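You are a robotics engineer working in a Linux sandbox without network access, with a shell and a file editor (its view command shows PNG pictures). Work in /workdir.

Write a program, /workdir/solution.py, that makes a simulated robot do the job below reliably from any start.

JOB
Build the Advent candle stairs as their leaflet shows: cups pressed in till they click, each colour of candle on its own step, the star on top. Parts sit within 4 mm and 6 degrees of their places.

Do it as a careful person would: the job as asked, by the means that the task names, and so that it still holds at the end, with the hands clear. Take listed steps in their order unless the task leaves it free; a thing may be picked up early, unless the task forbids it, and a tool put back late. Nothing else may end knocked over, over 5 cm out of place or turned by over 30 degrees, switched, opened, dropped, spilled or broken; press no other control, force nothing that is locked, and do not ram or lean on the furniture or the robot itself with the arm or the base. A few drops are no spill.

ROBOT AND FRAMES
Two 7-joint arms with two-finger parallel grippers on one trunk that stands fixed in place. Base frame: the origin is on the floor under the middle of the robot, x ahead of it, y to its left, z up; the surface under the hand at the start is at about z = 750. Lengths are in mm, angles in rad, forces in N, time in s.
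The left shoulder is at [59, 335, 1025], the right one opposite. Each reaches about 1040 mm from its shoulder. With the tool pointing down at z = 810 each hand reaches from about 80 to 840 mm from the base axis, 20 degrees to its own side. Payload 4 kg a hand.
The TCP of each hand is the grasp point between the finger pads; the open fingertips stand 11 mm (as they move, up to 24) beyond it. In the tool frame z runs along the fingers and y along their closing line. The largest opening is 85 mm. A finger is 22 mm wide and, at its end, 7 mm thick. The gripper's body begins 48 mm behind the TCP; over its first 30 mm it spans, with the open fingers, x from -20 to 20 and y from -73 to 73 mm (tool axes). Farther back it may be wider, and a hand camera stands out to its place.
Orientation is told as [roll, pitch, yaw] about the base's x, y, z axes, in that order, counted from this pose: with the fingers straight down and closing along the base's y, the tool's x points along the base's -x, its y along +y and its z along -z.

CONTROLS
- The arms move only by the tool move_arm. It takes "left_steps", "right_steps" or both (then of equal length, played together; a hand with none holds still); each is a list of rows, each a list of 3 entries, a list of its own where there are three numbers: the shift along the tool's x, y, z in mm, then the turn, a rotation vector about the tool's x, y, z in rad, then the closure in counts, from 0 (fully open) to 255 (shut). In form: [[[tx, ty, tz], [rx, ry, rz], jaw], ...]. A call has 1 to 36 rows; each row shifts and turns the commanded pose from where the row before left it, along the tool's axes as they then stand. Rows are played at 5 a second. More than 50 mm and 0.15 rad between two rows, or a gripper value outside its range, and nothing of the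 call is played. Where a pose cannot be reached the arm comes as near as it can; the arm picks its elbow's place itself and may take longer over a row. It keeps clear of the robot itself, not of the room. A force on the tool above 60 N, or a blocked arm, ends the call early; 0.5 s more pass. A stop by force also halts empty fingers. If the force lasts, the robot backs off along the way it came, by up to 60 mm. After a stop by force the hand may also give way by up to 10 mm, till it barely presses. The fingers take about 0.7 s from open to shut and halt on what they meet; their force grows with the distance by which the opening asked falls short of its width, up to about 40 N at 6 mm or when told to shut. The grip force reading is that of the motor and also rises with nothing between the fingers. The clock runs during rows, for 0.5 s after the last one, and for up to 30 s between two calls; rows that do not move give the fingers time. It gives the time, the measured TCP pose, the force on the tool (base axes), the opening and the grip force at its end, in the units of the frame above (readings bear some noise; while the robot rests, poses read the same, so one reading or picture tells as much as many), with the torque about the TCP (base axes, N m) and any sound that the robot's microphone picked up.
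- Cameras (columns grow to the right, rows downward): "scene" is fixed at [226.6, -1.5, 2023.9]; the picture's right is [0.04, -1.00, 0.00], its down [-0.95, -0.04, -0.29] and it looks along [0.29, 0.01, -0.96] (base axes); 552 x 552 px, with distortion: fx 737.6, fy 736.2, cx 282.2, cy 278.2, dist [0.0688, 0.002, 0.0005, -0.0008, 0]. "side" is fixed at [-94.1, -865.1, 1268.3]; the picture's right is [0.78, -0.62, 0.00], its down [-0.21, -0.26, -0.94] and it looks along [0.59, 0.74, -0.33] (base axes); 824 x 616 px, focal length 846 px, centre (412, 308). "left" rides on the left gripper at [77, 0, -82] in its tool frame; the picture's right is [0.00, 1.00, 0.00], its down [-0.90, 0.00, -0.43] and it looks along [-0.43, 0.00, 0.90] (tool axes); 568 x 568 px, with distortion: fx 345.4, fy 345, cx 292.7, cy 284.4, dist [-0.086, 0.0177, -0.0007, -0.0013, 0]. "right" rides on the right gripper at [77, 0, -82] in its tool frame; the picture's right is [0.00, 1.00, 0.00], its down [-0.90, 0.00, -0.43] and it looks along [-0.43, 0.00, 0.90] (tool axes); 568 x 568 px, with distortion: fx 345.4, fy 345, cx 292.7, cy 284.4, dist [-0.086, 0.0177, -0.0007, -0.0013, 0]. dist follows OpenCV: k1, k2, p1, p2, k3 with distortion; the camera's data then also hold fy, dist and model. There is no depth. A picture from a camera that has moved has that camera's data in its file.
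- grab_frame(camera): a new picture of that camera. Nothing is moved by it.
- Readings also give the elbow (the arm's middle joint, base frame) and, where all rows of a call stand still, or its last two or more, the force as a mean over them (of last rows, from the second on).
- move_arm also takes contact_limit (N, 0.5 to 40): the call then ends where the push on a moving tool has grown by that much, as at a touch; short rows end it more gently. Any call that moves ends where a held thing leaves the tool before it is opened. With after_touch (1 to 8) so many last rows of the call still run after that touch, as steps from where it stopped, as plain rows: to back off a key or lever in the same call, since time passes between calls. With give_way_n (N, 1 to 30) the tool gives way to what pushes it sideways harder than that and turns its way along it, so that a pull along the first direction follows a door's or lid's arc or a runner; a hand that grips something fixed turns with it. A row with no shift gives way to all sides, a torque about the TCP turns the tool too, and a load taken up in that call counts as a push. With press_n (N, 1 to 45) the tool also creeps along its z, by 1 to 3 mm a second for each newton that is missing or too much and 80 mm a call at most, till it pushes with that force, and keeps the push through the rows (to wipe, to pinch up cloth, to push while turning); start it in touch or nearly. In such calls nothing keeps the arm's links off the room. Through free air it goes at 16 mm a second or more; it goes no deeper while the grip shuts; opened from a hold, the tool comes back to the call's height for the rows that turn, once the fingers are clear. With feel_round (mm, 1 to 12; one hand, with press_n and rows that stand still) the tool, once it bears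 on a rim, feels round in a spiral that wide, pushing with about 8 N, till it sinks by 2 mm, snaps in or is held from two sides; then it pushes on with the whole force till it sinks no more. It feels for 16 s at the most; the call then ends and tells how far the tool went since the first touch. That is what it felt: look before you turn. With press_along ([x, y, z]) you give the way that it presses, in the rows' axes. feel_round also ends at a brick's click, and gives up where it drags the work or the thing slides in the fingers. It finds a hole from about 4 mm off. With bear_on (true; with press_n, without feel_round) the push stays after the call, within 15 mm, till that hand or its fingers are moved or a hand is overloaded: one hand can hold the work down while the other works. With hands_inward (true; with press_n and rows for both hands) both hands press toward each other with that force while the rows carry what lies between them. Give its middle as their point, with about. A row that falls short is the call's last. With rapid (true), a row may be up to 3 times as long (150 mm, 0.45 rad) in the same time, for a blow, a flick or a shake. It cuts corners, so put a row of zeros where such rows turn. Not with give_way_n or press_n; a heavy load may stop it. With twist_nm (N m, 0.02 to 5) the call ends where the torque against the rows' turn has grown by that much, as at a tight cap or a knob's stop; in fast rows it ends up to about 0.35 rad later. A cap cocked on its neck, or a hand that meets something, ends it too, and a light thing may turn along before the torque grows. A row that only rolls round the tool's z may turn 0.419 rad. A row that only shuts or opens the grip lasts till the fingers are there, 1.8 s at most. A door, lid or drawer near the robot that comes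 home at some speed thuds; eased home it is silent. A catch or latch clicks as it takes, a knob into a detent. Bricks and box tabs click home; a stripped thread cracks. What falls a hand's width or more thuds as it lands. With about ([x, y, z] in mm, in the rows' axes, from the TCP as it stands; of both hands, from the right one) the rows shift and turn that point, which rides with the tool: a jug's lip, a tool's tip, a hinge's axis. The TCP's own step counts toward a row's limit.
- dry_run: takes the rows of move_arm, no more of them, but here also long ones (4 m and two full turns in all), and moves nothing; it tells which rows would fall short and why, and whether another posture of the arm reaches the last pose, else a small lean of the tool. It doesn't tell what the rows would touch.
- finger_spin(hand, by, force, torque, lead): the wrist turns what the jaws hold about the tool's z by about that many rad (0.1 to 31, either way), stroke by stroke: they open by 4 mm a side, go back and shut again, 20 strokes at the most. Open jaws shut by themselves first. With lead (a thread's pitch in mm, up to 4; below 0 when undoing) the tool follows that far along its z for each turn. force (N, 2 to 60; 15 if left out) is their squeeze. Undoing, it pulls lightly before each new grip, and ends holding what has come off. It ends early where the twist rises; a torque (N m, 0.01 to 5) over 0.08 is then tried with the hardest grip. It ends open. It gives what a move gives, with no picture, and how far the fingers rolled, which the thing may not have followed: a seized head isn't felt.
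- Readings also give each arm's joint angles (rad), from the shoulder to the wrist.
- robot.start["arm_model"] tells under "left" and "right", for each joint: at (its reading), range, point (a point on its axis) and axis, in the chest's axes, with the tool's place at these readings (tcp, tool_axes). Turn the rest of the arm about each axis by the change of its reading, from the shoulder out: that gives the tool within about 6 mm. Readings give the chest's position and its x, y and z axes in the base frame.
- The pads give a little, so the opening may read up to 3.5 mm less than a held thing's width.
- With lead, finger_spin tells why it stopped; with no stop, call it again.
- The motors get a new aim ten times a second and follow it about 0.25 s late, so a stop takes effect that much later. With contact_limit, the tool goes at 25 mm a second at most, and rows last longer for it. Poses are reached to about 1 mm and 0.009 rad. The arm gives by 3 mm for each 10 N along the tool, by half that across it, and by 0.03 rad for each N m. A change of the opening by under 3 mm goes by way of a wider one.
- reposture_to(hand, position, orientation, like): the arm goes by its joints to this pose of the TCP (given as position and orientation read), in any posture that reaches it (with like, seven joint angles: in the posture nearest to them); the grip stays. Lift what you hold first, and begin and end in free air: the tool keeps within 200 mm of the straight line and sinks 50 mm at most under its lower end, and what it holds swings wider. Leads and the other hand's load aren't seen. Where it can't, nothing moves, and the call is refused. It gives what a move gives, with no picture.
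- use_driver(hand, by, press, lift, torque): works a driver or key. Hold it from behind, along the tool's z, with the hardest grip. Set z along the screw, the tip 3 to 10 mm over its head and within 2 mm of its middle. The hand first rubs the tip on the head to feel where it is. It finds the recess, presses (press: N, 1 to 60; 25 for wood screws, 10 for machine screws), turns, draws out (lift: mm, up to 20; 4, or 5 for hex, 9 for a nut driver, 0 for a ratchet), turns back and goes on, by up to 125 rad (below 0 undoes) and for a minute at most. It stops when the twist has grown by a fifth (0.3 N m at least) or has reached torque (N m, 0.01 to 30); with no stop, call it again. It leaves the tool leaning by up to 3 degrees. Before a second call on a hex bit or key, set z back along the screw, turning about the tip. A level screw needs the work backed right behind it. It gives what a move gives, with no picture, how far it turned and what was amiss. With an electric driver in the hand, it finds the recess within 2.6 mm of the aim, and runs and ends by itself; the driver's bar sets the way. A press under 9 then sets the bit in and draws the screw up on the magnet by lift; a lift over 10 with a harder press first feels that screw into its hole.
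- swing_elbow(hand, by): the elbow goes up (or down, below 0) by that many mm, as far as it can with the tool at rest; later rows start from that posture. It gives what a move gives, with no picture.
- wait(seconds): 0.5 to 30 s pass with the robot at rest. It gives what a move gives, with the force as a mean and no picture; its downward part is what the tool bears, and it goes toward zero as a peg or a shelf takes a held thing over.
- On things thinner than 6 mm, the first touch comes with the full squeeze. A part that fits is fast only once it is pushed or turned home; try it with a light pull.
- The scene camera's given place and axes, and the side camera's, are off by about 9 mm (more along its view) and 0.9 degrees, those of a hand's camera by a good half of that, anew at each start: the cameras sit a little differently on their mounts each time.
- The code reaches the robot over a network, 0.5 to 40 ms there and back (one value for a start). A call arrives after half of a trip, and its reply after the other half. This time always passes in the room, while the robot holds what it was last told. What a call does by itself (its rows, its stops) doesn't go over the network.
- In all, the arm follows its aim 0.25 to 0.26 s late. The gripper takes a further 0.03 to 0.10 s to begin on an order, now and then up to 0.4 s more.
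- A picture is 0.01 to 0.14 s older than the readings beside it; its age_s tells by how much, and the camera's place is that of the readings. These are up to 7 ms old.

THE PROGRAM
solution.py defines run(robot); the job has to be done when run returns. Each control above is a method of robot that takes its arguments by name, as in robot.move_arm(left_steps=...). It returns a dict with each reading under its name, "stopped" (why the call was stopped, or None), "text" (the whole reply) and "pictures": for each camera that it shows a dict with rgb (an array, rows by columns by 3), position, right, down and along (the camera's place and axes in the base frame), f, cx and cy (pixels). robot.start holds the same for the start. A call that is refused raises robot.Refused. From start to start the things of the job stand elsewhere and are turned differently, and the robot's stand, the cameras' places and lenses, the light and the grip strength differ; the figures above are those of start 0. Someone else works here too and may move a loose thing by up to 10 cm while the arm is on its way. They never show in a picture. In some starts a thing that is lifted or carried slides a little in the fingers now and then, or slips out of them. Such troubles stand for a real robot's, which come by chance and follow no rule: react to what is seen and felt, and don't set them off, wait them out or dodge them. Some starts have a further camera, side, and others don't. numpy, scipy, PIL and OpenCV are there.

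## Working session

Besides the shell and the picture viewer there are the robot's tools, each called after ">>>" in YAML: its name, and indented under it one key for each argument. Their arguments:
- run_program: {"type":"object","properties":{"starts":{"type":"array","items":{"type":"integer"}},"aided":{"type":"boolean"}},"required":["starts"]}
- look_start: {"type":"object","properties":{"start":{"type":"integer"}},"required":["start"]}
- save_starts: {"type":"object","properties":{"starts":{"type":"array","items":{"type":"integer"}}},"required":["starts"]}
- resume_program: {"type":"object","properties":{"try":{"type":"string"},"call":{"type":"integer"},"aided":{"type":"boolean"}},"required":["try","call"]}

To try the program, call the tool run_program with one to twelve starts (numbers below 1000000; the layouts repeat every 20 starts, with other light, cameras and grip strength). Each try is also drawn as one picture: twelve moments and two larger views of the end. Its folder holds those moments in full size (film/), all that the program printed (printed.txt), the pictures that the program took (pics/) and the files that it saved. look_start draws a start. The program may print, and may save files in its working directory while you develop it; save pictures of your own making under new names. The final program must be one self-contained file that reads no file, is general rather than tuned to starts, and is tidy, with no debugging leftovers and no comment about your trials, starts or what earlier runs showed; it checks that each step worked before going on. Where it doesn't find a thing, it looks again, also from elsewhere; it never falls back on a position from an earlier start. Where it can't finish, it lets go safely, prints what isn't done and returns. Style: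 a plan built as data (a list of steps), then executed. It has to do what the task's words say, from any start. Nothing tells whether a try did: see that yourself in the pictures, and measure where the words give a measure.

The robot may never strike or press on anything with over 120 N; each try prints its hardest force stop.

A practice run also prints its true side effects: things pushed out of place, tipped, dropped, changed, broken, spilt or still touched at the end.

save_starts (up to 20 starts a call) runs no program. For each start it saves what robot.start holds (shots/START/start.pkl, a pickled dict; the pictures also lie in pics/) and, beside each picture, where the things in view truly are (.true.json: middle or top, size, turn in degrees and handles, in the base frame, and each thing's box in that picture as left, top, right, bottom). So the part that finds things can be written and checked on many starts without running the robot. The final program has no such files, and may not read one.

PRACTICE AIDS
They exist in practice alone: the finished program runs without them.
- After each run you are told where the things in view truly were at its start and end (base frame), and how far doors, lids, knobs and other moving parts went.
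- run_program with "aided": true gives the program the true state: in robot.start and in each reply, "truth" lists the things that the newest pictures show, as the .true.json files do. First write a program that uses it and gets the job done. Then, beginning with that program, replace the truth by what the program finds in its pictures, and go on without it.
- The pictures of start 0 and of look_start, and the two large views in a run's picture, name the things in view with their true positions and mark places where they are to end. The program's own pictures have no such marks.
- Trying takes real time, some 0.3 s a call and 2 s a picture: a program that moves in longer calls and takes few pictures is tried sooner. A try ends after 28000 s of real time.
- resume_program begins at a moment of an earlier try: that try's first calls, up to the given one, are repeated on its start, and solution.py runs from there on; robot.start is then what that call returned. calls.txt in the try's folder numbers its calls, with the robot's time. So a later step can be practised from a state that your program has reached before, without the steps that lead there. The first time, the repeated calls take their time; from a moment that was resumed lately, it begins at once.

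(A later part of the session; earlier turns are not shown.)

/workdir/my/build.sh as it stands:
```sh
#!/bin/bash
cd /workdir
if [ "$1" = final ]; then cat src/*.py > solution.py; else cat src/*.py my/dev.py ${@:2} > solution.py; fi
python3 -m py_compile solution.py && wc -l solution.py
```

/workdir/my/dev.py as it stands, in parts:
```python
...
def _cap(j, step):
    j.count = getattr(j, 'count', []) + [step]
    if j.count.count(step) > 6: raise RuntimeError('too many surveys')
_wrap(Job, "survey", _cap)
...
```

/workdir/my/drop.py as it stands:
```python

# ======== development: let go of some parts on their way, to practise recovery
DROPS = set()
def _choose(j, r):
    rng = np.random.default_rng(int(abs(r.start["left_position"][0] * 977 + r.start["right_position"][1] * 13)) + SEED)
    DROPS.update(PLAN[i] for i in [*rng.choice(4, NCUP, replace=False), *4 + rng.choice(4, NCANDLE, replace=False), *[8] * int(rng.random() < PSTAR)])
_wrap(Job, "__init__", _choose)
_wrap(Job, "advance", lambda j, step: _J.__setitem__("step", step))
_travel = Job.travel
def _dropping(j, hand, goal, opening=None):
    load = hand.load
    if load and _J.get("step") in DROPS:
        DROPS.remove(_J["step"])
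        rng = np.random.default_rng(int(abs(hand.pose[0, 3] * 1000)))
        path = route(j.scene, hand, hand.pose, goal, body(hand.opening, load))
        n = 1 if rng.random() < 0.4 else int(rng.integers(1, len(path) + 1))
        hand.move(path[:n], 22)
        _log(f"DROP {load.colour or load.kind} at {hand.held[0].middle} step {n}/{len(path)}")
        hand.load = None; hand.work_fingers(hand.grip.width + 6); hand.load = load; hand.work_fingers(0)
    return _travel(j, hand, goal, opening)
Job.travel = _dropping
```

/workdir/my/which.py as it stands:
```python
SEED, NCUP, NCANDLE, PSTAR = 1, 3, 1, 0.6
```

>>> run_program:
  starts: [100,101,108,110,111,116]

```text
start 100: the program ran to its end; ended at 532 s after 317 calls; force stops 0; side effects: none; picture: runs/013_start100/film.png
truly, at the start (base frame, mm): stepped holder middle [611.0, -47.0, 786.0], turned -87.0 degrees; advent candle middle [581.0, 240.0, 808.0], turned 73.0 degrees; advent candle middle [674.0, -251.0, 808.0], turned 97.0 degrees; advent candle middle [528.0, 256.0, 808.0], turned 73.0 degrees; advent candle middle [633.0, 224.0, 808.0], turned 73.0 degrees; wooden star middle [594.0, -261.0, 808.0], turned -83.0 degrees; candle cup middle [659.0, 132.0, 768.0], turned -110.0 degrees; candle cup middle [431.0, 216.0, 768.0], turned -176.0 degrees; candle cup middle [399.0, -35.0, 768.0], turned -101.0 degrees; candle cup middle [464.0, -234.0, 768.0], turned -142.0 degrees; candle block middle [581.0, 240.0, 765.0], turned -107.0 degrees; star block middle [634.0, -256.0, 765.0], turned -83.0 degrees; red tape gun middle [558.0, 437.0, 779.0], turned 5.0 degrees; cup block middle [460.0, -30.0, 761.0], turned -90.0 degrees; mould seal middle [590.0, -440.0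, 770.0], turned 90.0 degrees; seal rest middle [590.0, -440.0, 761.0], turned 90.0 degrees
truly, at the end (base frame, mm): stepped holder middle [611.0, -47.0, 786.0], turned -87.0 degrees; advent candle middle [607.0, 48.0, 828.0], turned 78.0 degrees; advent candle middle [609.0, 1.0, 840.0], turned 108.0 degrees; advent candle middle [611.0, -47.0, 852.0], turned 77.0 degrees; advent candle middle [614.0, -95.0, 864.0], turned 62.0 degrees; wooden star middle [616.0, -143.0, 850.0], turned -87.0 degrees; candle cup middle [609.0, 1.0, 792.0], turned -119.0 degrees; candle cup middle [607.0, 49.0, 780.0], turned -175.0 degrees; candle cup middle [611.0, -47.0, 804.0], turned -24.0 degrees; candle cup middle [614.0, -95.0, 816.0], turned -138.0 degrees; upper mould half middle [470.0, -600.0, 774.0], turned 90.0 degrees; lower mould half middle [490.0, -480.0, 770.0], turned 90.0 degrees; brown carton back wall middle [540.0, 670.0, 761.0], turned to 178.0 degrees (shut 90.0, open 0.0); brown carton right wall middle [540.0, 640.0, 754.0], turned to 2.0 degrees (shut 90.0, open 0.0); wick pin middle [630.0, -729.0, 807.0], turned 90.0 degrees; red tape gun middle [558.0, 437.0, 779.0], turned 5.0 degrees
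truly, parts that move: brown carton back wall turns from 90 (shut) to 0 (open) degrees: 178 at the start, 178 to 178 on the way, 178 at the end; brown carton right wall turns from 90 (shut) to 0 (open) degrees: 2 at the start, 2 to 2 on the way, 2 at the end; brown carton back bottom flap turns from 90 (shut) to 0 (open) degrees: 0 at the start, 0 to 0 on the way, 0 at the end; brown carton right bottom flap turns from 90 (shut) to 0 (open) degrees: -0 at the start, -0 to -0 on the way, -0 at the end; brown carton right top flap turns from 90 (shut) to 0 (open) degrees: -0 at the start, -0 to -0 on the way, -0 at the end; brown carton back top flap turns from 90 (shut) to 0 (open) degrees: 0 at the start, 0 to 0 on the way, 0 at the end
The candle stairs are built.

start 101: the program ran to its end; ended at 605 s after 349 calls; force stops 0; side effects: none; picture: runs/013_start101/film.png
truly, at the start (base frame, mm): stepped holder middle [618.0, 80.0, 786.0], turned 96.0 degrees; advent candle middle [493.0, 331.0, 808.0], turned 77.0 degrees; advent candle middle [618.0, -110.0, 808.0], turned 109.0 degrees; advent candle middle [439.0, 344.0, 808.0], turned 77.0 degrees; advent candle middle [546.0, 318.0, 808.0], turned 77.0 degrees; wooden star middle [542.0, -135.0, 808.0], turned -71.0 degrees; candle cup middle [372.0, -185.0, 768.0], turned -121.0 degrees; candle cup middle [344.0, 22.0, 768.0], turned -32.0 degrees; candle cup middle [512.0, 126.0, 768.0], turned -79.0 degrees; candle cup middle [538.0, -241.0, 768.0], turned 117.0 degrees; star block middle [580.0, -122.0, 765.0], turned -71.0 degrees; candle block middle [493.0, 331.0, 765.0], turned -103.0 degrees; mould seal middle [540.0, -340.0, 770.0], turned 90.0 degrees; seal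 rest middle [540.0, -340.0, 761.0], turned 90.0 degrees; cup block middle [410.0, 70.0, 761.0], turned -90.0 degrees; lower mould half middle [440.0, -380.0, 770.0], turned 90.0 degrees
truly, at the end (base frame, mm): stepped holder middle [618.0, 80.0, 786.0], turned 96.0 degrees; advent candle middle [628.0, -16.0, 828.0], turned 81.0 degrees; advent candle middle [623.0, 32.0, 840.0], turned 126.0 degrees; advent candle middle [618.0, 80.0, 852.0], turned 81.0 degrees; advent candle middle [613.0, 128.0, 864.0], turned 66.0 degrees; wooden star middle [607.0, 176.0, 850.0], turned -84.0 degrees; candle cup middle [623.0, 32.0, 792.0], turned 170.0 degrees; candle cup middle [618.0, 80.0, 804.0], turned -26.0 degrees; candle cup middle [613.0, 128.0, 816.0], turned -103.0 degrees; candle cup middle [628.0, -16.0, 780.0], turned 138.0 degrees; wick pin middle [580.0, -629.0, 807.0], turned 90.0 degrees; upper mould half middle [420.0, -500.0, 774.0], turned 90.0 degrees; red tape gun middle [508.0, 537.0, 779.0], turned 5.0 degrees; brown carton right bottom flap middle [410.0, 740.0, 754.0], turned to -0.0 degrees (shut 90.0, open 0.0); brown carton back bottom flap middle [406.0, 770.0, 761.0], turned to 0.0 degrees (shut 90.0, open 0.0); brown carton right wall middle [490.0, 740.0, 754.0], turned to 2.0 degrees (shut 90.0, open 0.0)
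truly, parts that move: brown carton right bottom flap turns from 90 (shut) to 0 (open) degrees: -0 at the start, -0 to -0 on the way, -0 at the end; brown carton back bottom flap turns from 90 (shut) to 0 (open) degrees: 0 at the start, 0 to 0 on the way, 0 at the end; brown carton right wall turns from 90 (shut) to 0 (open) degrees: 2 at the start, 2 to 2 on the way, 2 at the end; brown carton back wall turns from 90 (shut) to 0 (open) degrees: 178 at the start, 178 to 178 on the way, 178 at the end
cup on step 3: the hand met something on its way to the cup
The candle stairs are built.

start 108: the program ran to its end; ended at 537 s after 331 calls; force stops 0; side effects: none; picture: runs/013_start108/film.png
truly, at the start (base frame, mm): stepped holder middle [603.0, 45.0, 786.0], turned -71.0 degrees; advent candle middle [614.0, 310.0, 808.0], turned 69.0 degrees; advent candle middle [593.0, -162.0, 808.0], turned 99.0 degrees; advent candle middle [563.0, 330.0, 808.0], turned 69.0 degrees; advent candle middle [665.0, 290.0, 808.0], turned 69.0 degrees; wooden star middle [514.0, -175.0, 808.0], turned -81.0 degrees; candle cup middle [438.0, 315.0, 768.0], turned 109.0 degrees; candle cup middle [490.0, 82.0, 768.0], turned 44.0 degrees; candle cup middle [447.0, 216.0, 768.0], turned -172.0 degrees; candle cup middle [386.0, 247.0, 768.0], turned 177.0 degrees; star block middle [553.0, -169.0, 765.0], turned -81.0 degrees; candle block middle [614.0, 310.0, 765.0], turned -111.0 degrees; cup block middle [410.0, 70.0, 761.0], turned -90.0 degrees; red tape gun middle [509.0, 537.0, 779.0], turned 5.0 degrees; mould seal middle [540.0, -340.0, 770.0], turned 90.0 degrees; seal rest middle [540.0, -340.0, 761.0], turned 90.0 degrees
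truly, at the end (base frame, mm): stepped holder middle [603.0, 45.0, 786.0], turned -71.0 degrees; advent candle middle [572.0, 136.0, 828.0], turned 63.0 degrees; advent candle middle [587.0, 91.0, 840.0], turned 109.0 degrees; advent candle middle [604.0, 44.0, 852.0], turned 63.0 degrees; advent candle middle [619.0, 0.0, 864.0], turned 64.0 degrees; wooden star middle [634.0, -46.0, 850.0], turned -71.0 degrees; candle cup middle [572.0, 136.0, 780.0], turned 110.0 degrees; candle cup middle [618.0, 0.0, 816.0], turned 48.0 degrees; candle cup middle [603.0, 45.0, 804.0], turned -173.0 degrees; candle cup middle [587.0, 91.0, 792.0], turned -180.0 degrees; wick pin middle [579.0, -629.0, 807.0], turned 90.0 degrees; upper mould half middle [420.0, -500.0, 774.0], turned 90.0 degrees; red tape gun middle [509.0, 537.0, 779.0], turned 5.0 degrees; brown carton right bottom flap middle [410.0, 740.0, 754.0], turned to -0.0 degrees (shut 90.0, open 0.0); brown carton back bottom flap middle [406.0, 770.0, 761.0], turned to 0.0 degrees (shut 90.0, open 0.0); brown carton right wall middle [490.0, 740.0, 754.0], turned to 2.0 degrees (shut 90.0, open 0.0)
truly, parts that move: brown carton right bottom flap turns from 90 (shut) to 0 (open) degrees: -0 at the start, -0 to -0 on the way, -0 at the end; brown carton back bottom flap turns from 90 (shut) to 0 (open) degrees: 0 at the start, 0 to 0 on the way, 0 at the end; brown carton right wall turns from 90 (shut) to 0 (open) degrees: 2 at the start, 2 to 2 on the way, 2 at the end; brown carton back wall turns from 90 (shut) to 0 (open) degrees: 178 at the start, 178 to 178 on the way, 178 at the end; brown carton right top flap turns from 90 (shut) to 0 (open) degrees: -0 at the start, -0 to -0 on the way, -0 at the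 end
The candle stairs are built.

start 110: the program ran to its end; ended at 508 s after 307 calls; force stops 0; side effects: none; picture: runs/013_start110/film.png
truly, at the start (base frame, mm): stepped holder middle [539.0, 126.0, 786.0], turned 96.0 degrees; advent candle middle [579.0, 319.0, 808.0], turned 79.0 degrees; advent candle middle [501.0, -85.0, 808.0], turned 96.0 degrees; advent candle middle [525.0, 330.0, 808.0], turned 79.0 degrees; advent candle middle [633.0, 309.0, 808.0], turned 79.0 degrees; wooden star middle [421.0, -94.0, 808.0], turned -84.0 degrees; candle cup middle [398.0, 301.0, 768.0], turned 43.0 degrees; candle cup middle [672.0, 19.0, 768.0], turned 100.0 degrees; candle cup middle [576.0, 461.0, 768.0], turned -160.0 degrees; candle cup middle [343.0, 174.0, 768.0], turned 78.0 degrees; star block middle [461.0, -90.0, 765.0], turned -84.0 degrees; cup block middle [410.0, 120.0, 761.0], turned -90.0 degrees; candle block middle [579.0, 319.0, 765.0], turned -101.0 degrees; red tape gun middle [508.0, 587.0, 779.0], turned 5.0 degrees
truly, at the end (base frame, mm): stepped holder middle [540.0, 126.0, 786.0], turned 97.0 degrees; advent candle middle [551.0, 31.0, 828.0], turned 81.0 degrees; advent candle middle [545.0, 79.0, 840.0], turned 97.0 degrees; advent candle middle [540.0, 126.0, 852.0], turned 81.0 degrees; advent candle middle [535.0, 174.0, 864.0], turned 81.0 degrees; wooden star middle [529.0, 222.0, 850.0], turned -83.0 degrees; candle cup middle [540.0, 126.0, 804.0], turned 50.0 degrees; candle cup middle [551.0, 31.0, 780.0], turned 94.0 degrees; candle cup middle [534.0, 174.0, 816.0], turned -155.0 degrees; candle cup middle [545.0, 79.0, 792.0], turned 39.0 degrees; wick pin middle [579.0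, -579.0, 807.0], turned 90.0 degrees; upper mould half middle [420.0, -450.0, 774.0], turned 90.0 degrees; red tape gun middle [508.0, 587.0, 779.0], turned 5.0 degrees; pin block middle [580.0, -580.0, 767.0], turned -90.0 degrees; brown carton right bottom flap middle [410.0, 790.0, 754.0], turned to -0.0 degrees (shut 90.0, open 0.0); brown carton back bottom flap middle [406.0, 820.0, 761.0], turned to 0.0 degrees (shut 90.0, open 0.0)
truly, parts that move: brown carton right bottom flap turns from 90 (shut) to 0 (open) degrees: -0 at the start, -0 to -0 on the way, -0 at the end; brown carton back bottom flap turns from 90 (shut) to 0 (open) degrees: 0 at the start, 0 to 0 on the way, 0 at the end; brown carton right wall turns from 90 (shut) to 0 (open) degrees: 2 at the start, 2 to 2 on the way, 2 at the end; brown carton back wall turns from 90 (shut) to 0 (open) degrees: 178 at the start, 178 to 178 on the way, 178 at the end; brown carton back top flap turns from 90 (shut) to 0 (open) degrees: 0 at the start, 0 to 0 on the way, 0 at the end; brown carton right top flap turns from 90 (shut) to 0 (open) degrees: -0 at the start, -0 to -0 on the way, -0 at the end
The candle stairs are built.

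start 111: the program ran to its end; ended at 542 s after 307 calls; force stops 0; side effects: none; picture: runs/013_start111/film.png
truly, at the start (base frame, mm): stepped holder middle [542.0, -15.0, 786.0], turned 105.0 degrees; advent candle middle [435.0, 220.0, 808.0], turned 77.0 degrees; advent candle middle [467.0, -247.0, 808.0], turned 105.0 degrees; advent candle middle [382.0, 233.0, 808.0], turned 77.0 degrees; advent candle middle [489.0, 208.0, 808.0], turned 77.0 degrees; wooden star middle [390.0, -268.0, 808.0], turned -75.0 degrees; candle cup middle [362.0, 104.0, 766.0], turned -129.0 degrees; candle cup middle [300.0, 11.0, 768.0], turned -67.0 degrees; candle cup middle [433.0, -18.0, 768.0], turned 168.0 degrees; candle cup middle [564.0, -222.0, 768.0], turned -128.0 degrees; candle block middle [435.0, 220.0, 765.0], turned -103.0 degrees; red tape gun middle [459.0, 437.0, 779.0], turned 5.0 degrees; star block middle [428.0, -258.0, 765.0], turned -75.0 degrees; cup block middle [360.0, -30.0, 761.0], turned -90.0 degrees; mould seal middle [490.0, -440.0, 770.0], turned 90.0 degrees; seal rest middle [490.0, -440.0, 761.0], turned 90.0 degrees
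truly, at the end (base frame, mm): stepped holder middle [542.0, -15.0, 786.0], turned 105.0 degrees; advent candle middle [566.0, -108.0, 828.0], turned 45.0 degrees; advent candle middle [554.0, -61.0, 840.0], turned 105.0 degrees; advent candle middle [542.0, -15.0, 852.0], turned 75.0 degrees; advent candle middle [530.0, 32.0, 864.0], turned 75.0 degrees; wooden star middle [518.0, 78.0, 850.0], turned -75.0 degrees; candle cup middle [530.0, 32.0, 816.0], turned 55.0 degrees; candle cup middle [542.0, -15.0, 804.0], turned -134.0 degrees; candle cup middle [554.0, -61.0, 792.0], turned 168.0 degrees; candle cup middle [567.0, -108.0, 780.0], turned -127.0 degrees; upper mould half middle [370.0, -600.0, 774.0], turned 90.0 degrees; wick pin middle [529.0, -729.0, 807.0], turned 90.0 degrees; brown carton back bottom flap middle [356.0, 670.0, 761.0], turned to 0.0 degrees (shut 90.0, open 0.0); brown carton right bottom flap middle [360.0, 640.0, 754.0], turned to -0.0 degrees (shut 90.0, open 0.0); lower mould half middle [390.0, -480.0, 770.0], turned 90.0 degrees; brown carton back wall middle [440.0, 670.0, 761.0], turned to 178.0 degrees (shut 90.0, open 0.0)
truly, parts that move: brown carton back bottom flap turns from 90 (shut) to 0 (open) degrees: 0 at the start, 0 to 0 on the way, 0 at the end; brown carton right bottom flap turns from 90 (shut) to 0 (open) degrees: -0 at the start, -0 to -0 on the way, -0 at the end; brown carton back wall turns from 90 (shut) to 0 (open) degrees: 178 at the start, 178 to 178 on the way, 178 at the end; brown carton right wall turns from 90 (shut) to 0 (open) degrees: 2 at the start, 2 to 2 on the way, 2 at the end
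The candle stairs are built.

start 116: the program ran to its end; ended at 627 s after 359 calls; force stops 0; side effects: none; picture: runs/013_start116/film.png
truly, at the start (base frame, mm): stepped holder middle [550.0, -39.0, 786.0], turned 102.0 degrees; advent candle middle [492.0, 244.0, 808.0], turned 59.0 degrees; advent candle middle [462.0, -279.0, 808.0], turned 88.0 degrees; advent candle middle [444.0, 272.0, 808.0], turned 59.0 degrees; advent candle middle [539.0, 216.0, 808.0], turned 59.0 degrees; wooden star middle [382.0, -276.0, 808.0], turned -92.0 degrees; candle cup middle [295.0, -63.0, 768.0], turned -69.0 degrees; candle cup middle [438.0, -118.0, 768.0], turned -176.0 degrees; candle cup middle [557.0, -277.0, 768.0], turned -89.0 degrees; candle cup middle [436.0, 87.0, 768.0], turned -97.0 degrees; candle block middle [492.0, 244.0, 765.0], turned -121.0 degrees; star block middle [422.0, -277.0, 765.0], turned -92.0 degrees; candle stairs leaflet middle [748.0, 4.0, 883.0], turned -93.0 degrees; red tape gun middle [459.0, 437.0, 779.0], turned 5.0 degrees; cup block middle [360.0, -30.0, 761.0], turned -90.0 degrees; mould seal middle [490.0, -440.0, 770.0], turned 90.0 degrees
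truly, at the end (base frame, mm): stepped holder middle [550.0, -39.0, 786.0], turned 102.0 degrees; advent candle middle [569.0, -133.0, 828.0], turned 43.0 degrees; advent candle middle [560.0, -86.0, 840.0], turned 87.0 degrees; advent candle middle [550.0, -39.0, 852.0], turned 57.0 degrees; advent candle middle [540.0, 7.0, 864.0], turned 57.0 degrees; wooden star middle [530.0, 56.0, 850.0], turned -78.0 degrees; candle cup middle [550.0, -39.0, 804.0], turned -116.0 degrees; candle cup middle [560.0, -86.0, 792.0], turned 8.0 degrees; candle cup middle [569.0, -133.0, 780.0], turned -92.0 degrees; candle cup middle [540.0, 8.0, 816.0], turned -101.0 degrees; upper mould half middle [370.0, -600.0, 774.0], turned 90.0 degrees; wick pin middle [529.0, -729.0, 807.0], turned 90.0 degrees; brown carton back bottom flap middle [356.0, 670.0, 761.0], turned to 0.0 degrees (shut 90.0, open 0.0); brown carton right bottom flap middle [360.0, 640.0, 754.0], turned to -0.0 degrees (shut 90.0, open 0.0); lower mould half middle [390.0, -480.0, 770.0], turned 90.0 degrees; brown carton back wall middle [440.0, 670.0, 761.0], turned to 178.0 degrees (shut 90.0, open 0.0)
truly, parts that move: brown carton back bottom flap turns from 90 (shut) to 0 (open) degrees: 0 at the start, 0 to 0 on the way, 0 at the end; brown carton right bottom flap turns from 90 (shut) to 0 (open) degrees: -0 at the start, -0 to -0 on the way, -0 at the end; brown carton back wall turns from 90 (shut) to 0 (open) degrees: 178 at the start, 178 to 178 on the way, 178 at the end; brown carton right wall turns from 90 (shut) to 0 (open) degrees: 2 at the start, 2 to 2 on the way, 2 at the end
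cup on step 2: the cup is not where it was seen
The candle stairs are built.
```

```bash
cd /workdir; n=$(grep -n "met something" runs/013_start101/log.txt | cut -d: -f1); sed -n "$((n-4)),$((n+4))p" runs/013_start101/log.txt | cut -c1-330; grep -c "dry:" runs/013_*/log.txt; grep -h "MEASURE" runs/013_*/log.txt | cut -c1-100
```

```text
[ 180.2]   again #21 cup d[ 0.13 -0.37  0.04] ev 0.69  cpu 0.3
[ 189.2] PLAN cup at [343.66  22.15 768.  ] tilt 0 -> ('holder', 'cup', 2) left cost 8.9 w26/44 h27 lean 7 yaw 3.14->1.94 cpu 4.1
[ 194.3]   again #22 cup d[-0.69  0.53  0.  ] ev 0.73  cpu 0.1
[ 199.3]    feel 5.0 stop=True left [  0.05   0.48 -12.25] F[-0.2, 0.6, 1.2] w43.6 
[ 199.3] PRINT cup on step 3: the hand met something on its way to the cup
[ 233.3] READ 6 views to #28 cpu 27.2 leaflets 2 {'holder': ([617.0, 80.0], 0.77), 'star block': ([580.0, -122.0], 0.8), 'candle block': ([492.0, 332.0], 0.78), 'cup block': ([410.0, 70.0], 0.84)}
[ 233.3]      cup ('holder', 0) t0 0.57; cup ('holder', 1) t0 0.62; yellow ('star block', 0) t1 0.74; star ('star block', 0) t1 0.65; blue ('candle block', 0) t1 0.75; red ('candle block', 1) t0 0.78; green ('candle block', 2) t0 0.76; cup [511. 127. 768.] t0 0.65; cup [336.  -9. 768.] t0 0.65
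[ 233.3] PLAN cup at [336.12  -9.12 768.  ] tilt 0 -> ('holder', 'cup', 2) left cost 8.7 w26/44 h25 lean 0 yaw 1.57->1.67 cpu 2.8
[ 268.0]   again #29 cup d[0.17 0.42 0.  ] ev 0.66  cpu 0.3
runs/013_start100/log.txt:0
runs/013_start101/log.txt:0
runs/013_start108/log.txt:0
runs/013_start110/log.txt:0
runs/013_start111/log.txt:0
runs/013_start116/log.txt:0
[ 476.2] MEASURE #56 d[ 0.01 -0.11  0.99] r[ 0.07  0.73 -0.03] sup 0.58  cpu 2.2
[ 544.8] MEASURE #63 d[ 0.54  0.   -0.42] r[-0.02 -0.07 -0.01] sup 0.54  cpu 4.0
[ 474.0] MEASURE #57 d[-0.02 -0.17  0.45] r[ 0.01 -0.36 -0.02] sup 0.53  cpu 2.5
[ 454.8] MEASURE #56 d[0.51 0.13 0.01] r[0.14 0.09 0.06] sup 0.62  cpu 1.8
[ 477.7] MEASURE #56 d[0.15 0.15 4.33] r[ 0.03 -1.01  0.02] sup 0.51  cpu 2.6
[ 568.7] MEASURE #65 d[-0.84 -0.13 -0.06] r[-0.08 -0.97 -0.07] sup 0.63  cpu 4.4
```

View /workdir/runs/013_start101/film.png

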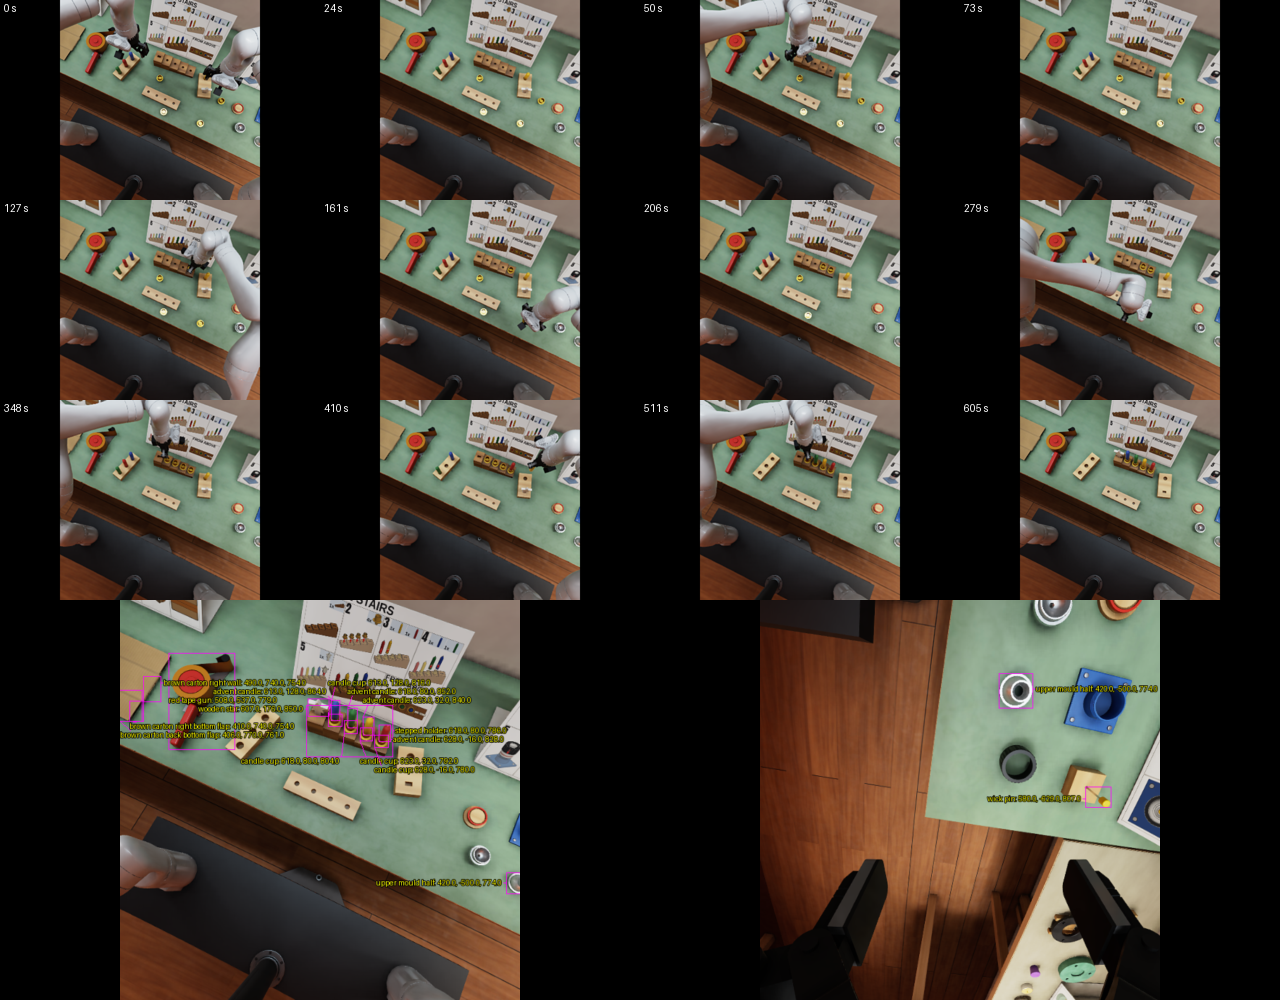

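```bash
cd /workdir; echo "SEED, NCUP, NCANDLE, PSTAR = 2, 0, 1, 1" > my/which.py; sed -i 's/count(step) > 6/count(step) > 7/' my/dev.py; my/build.sh dev my/drop.py my/which.py
```

```text
1994 solution.py
```

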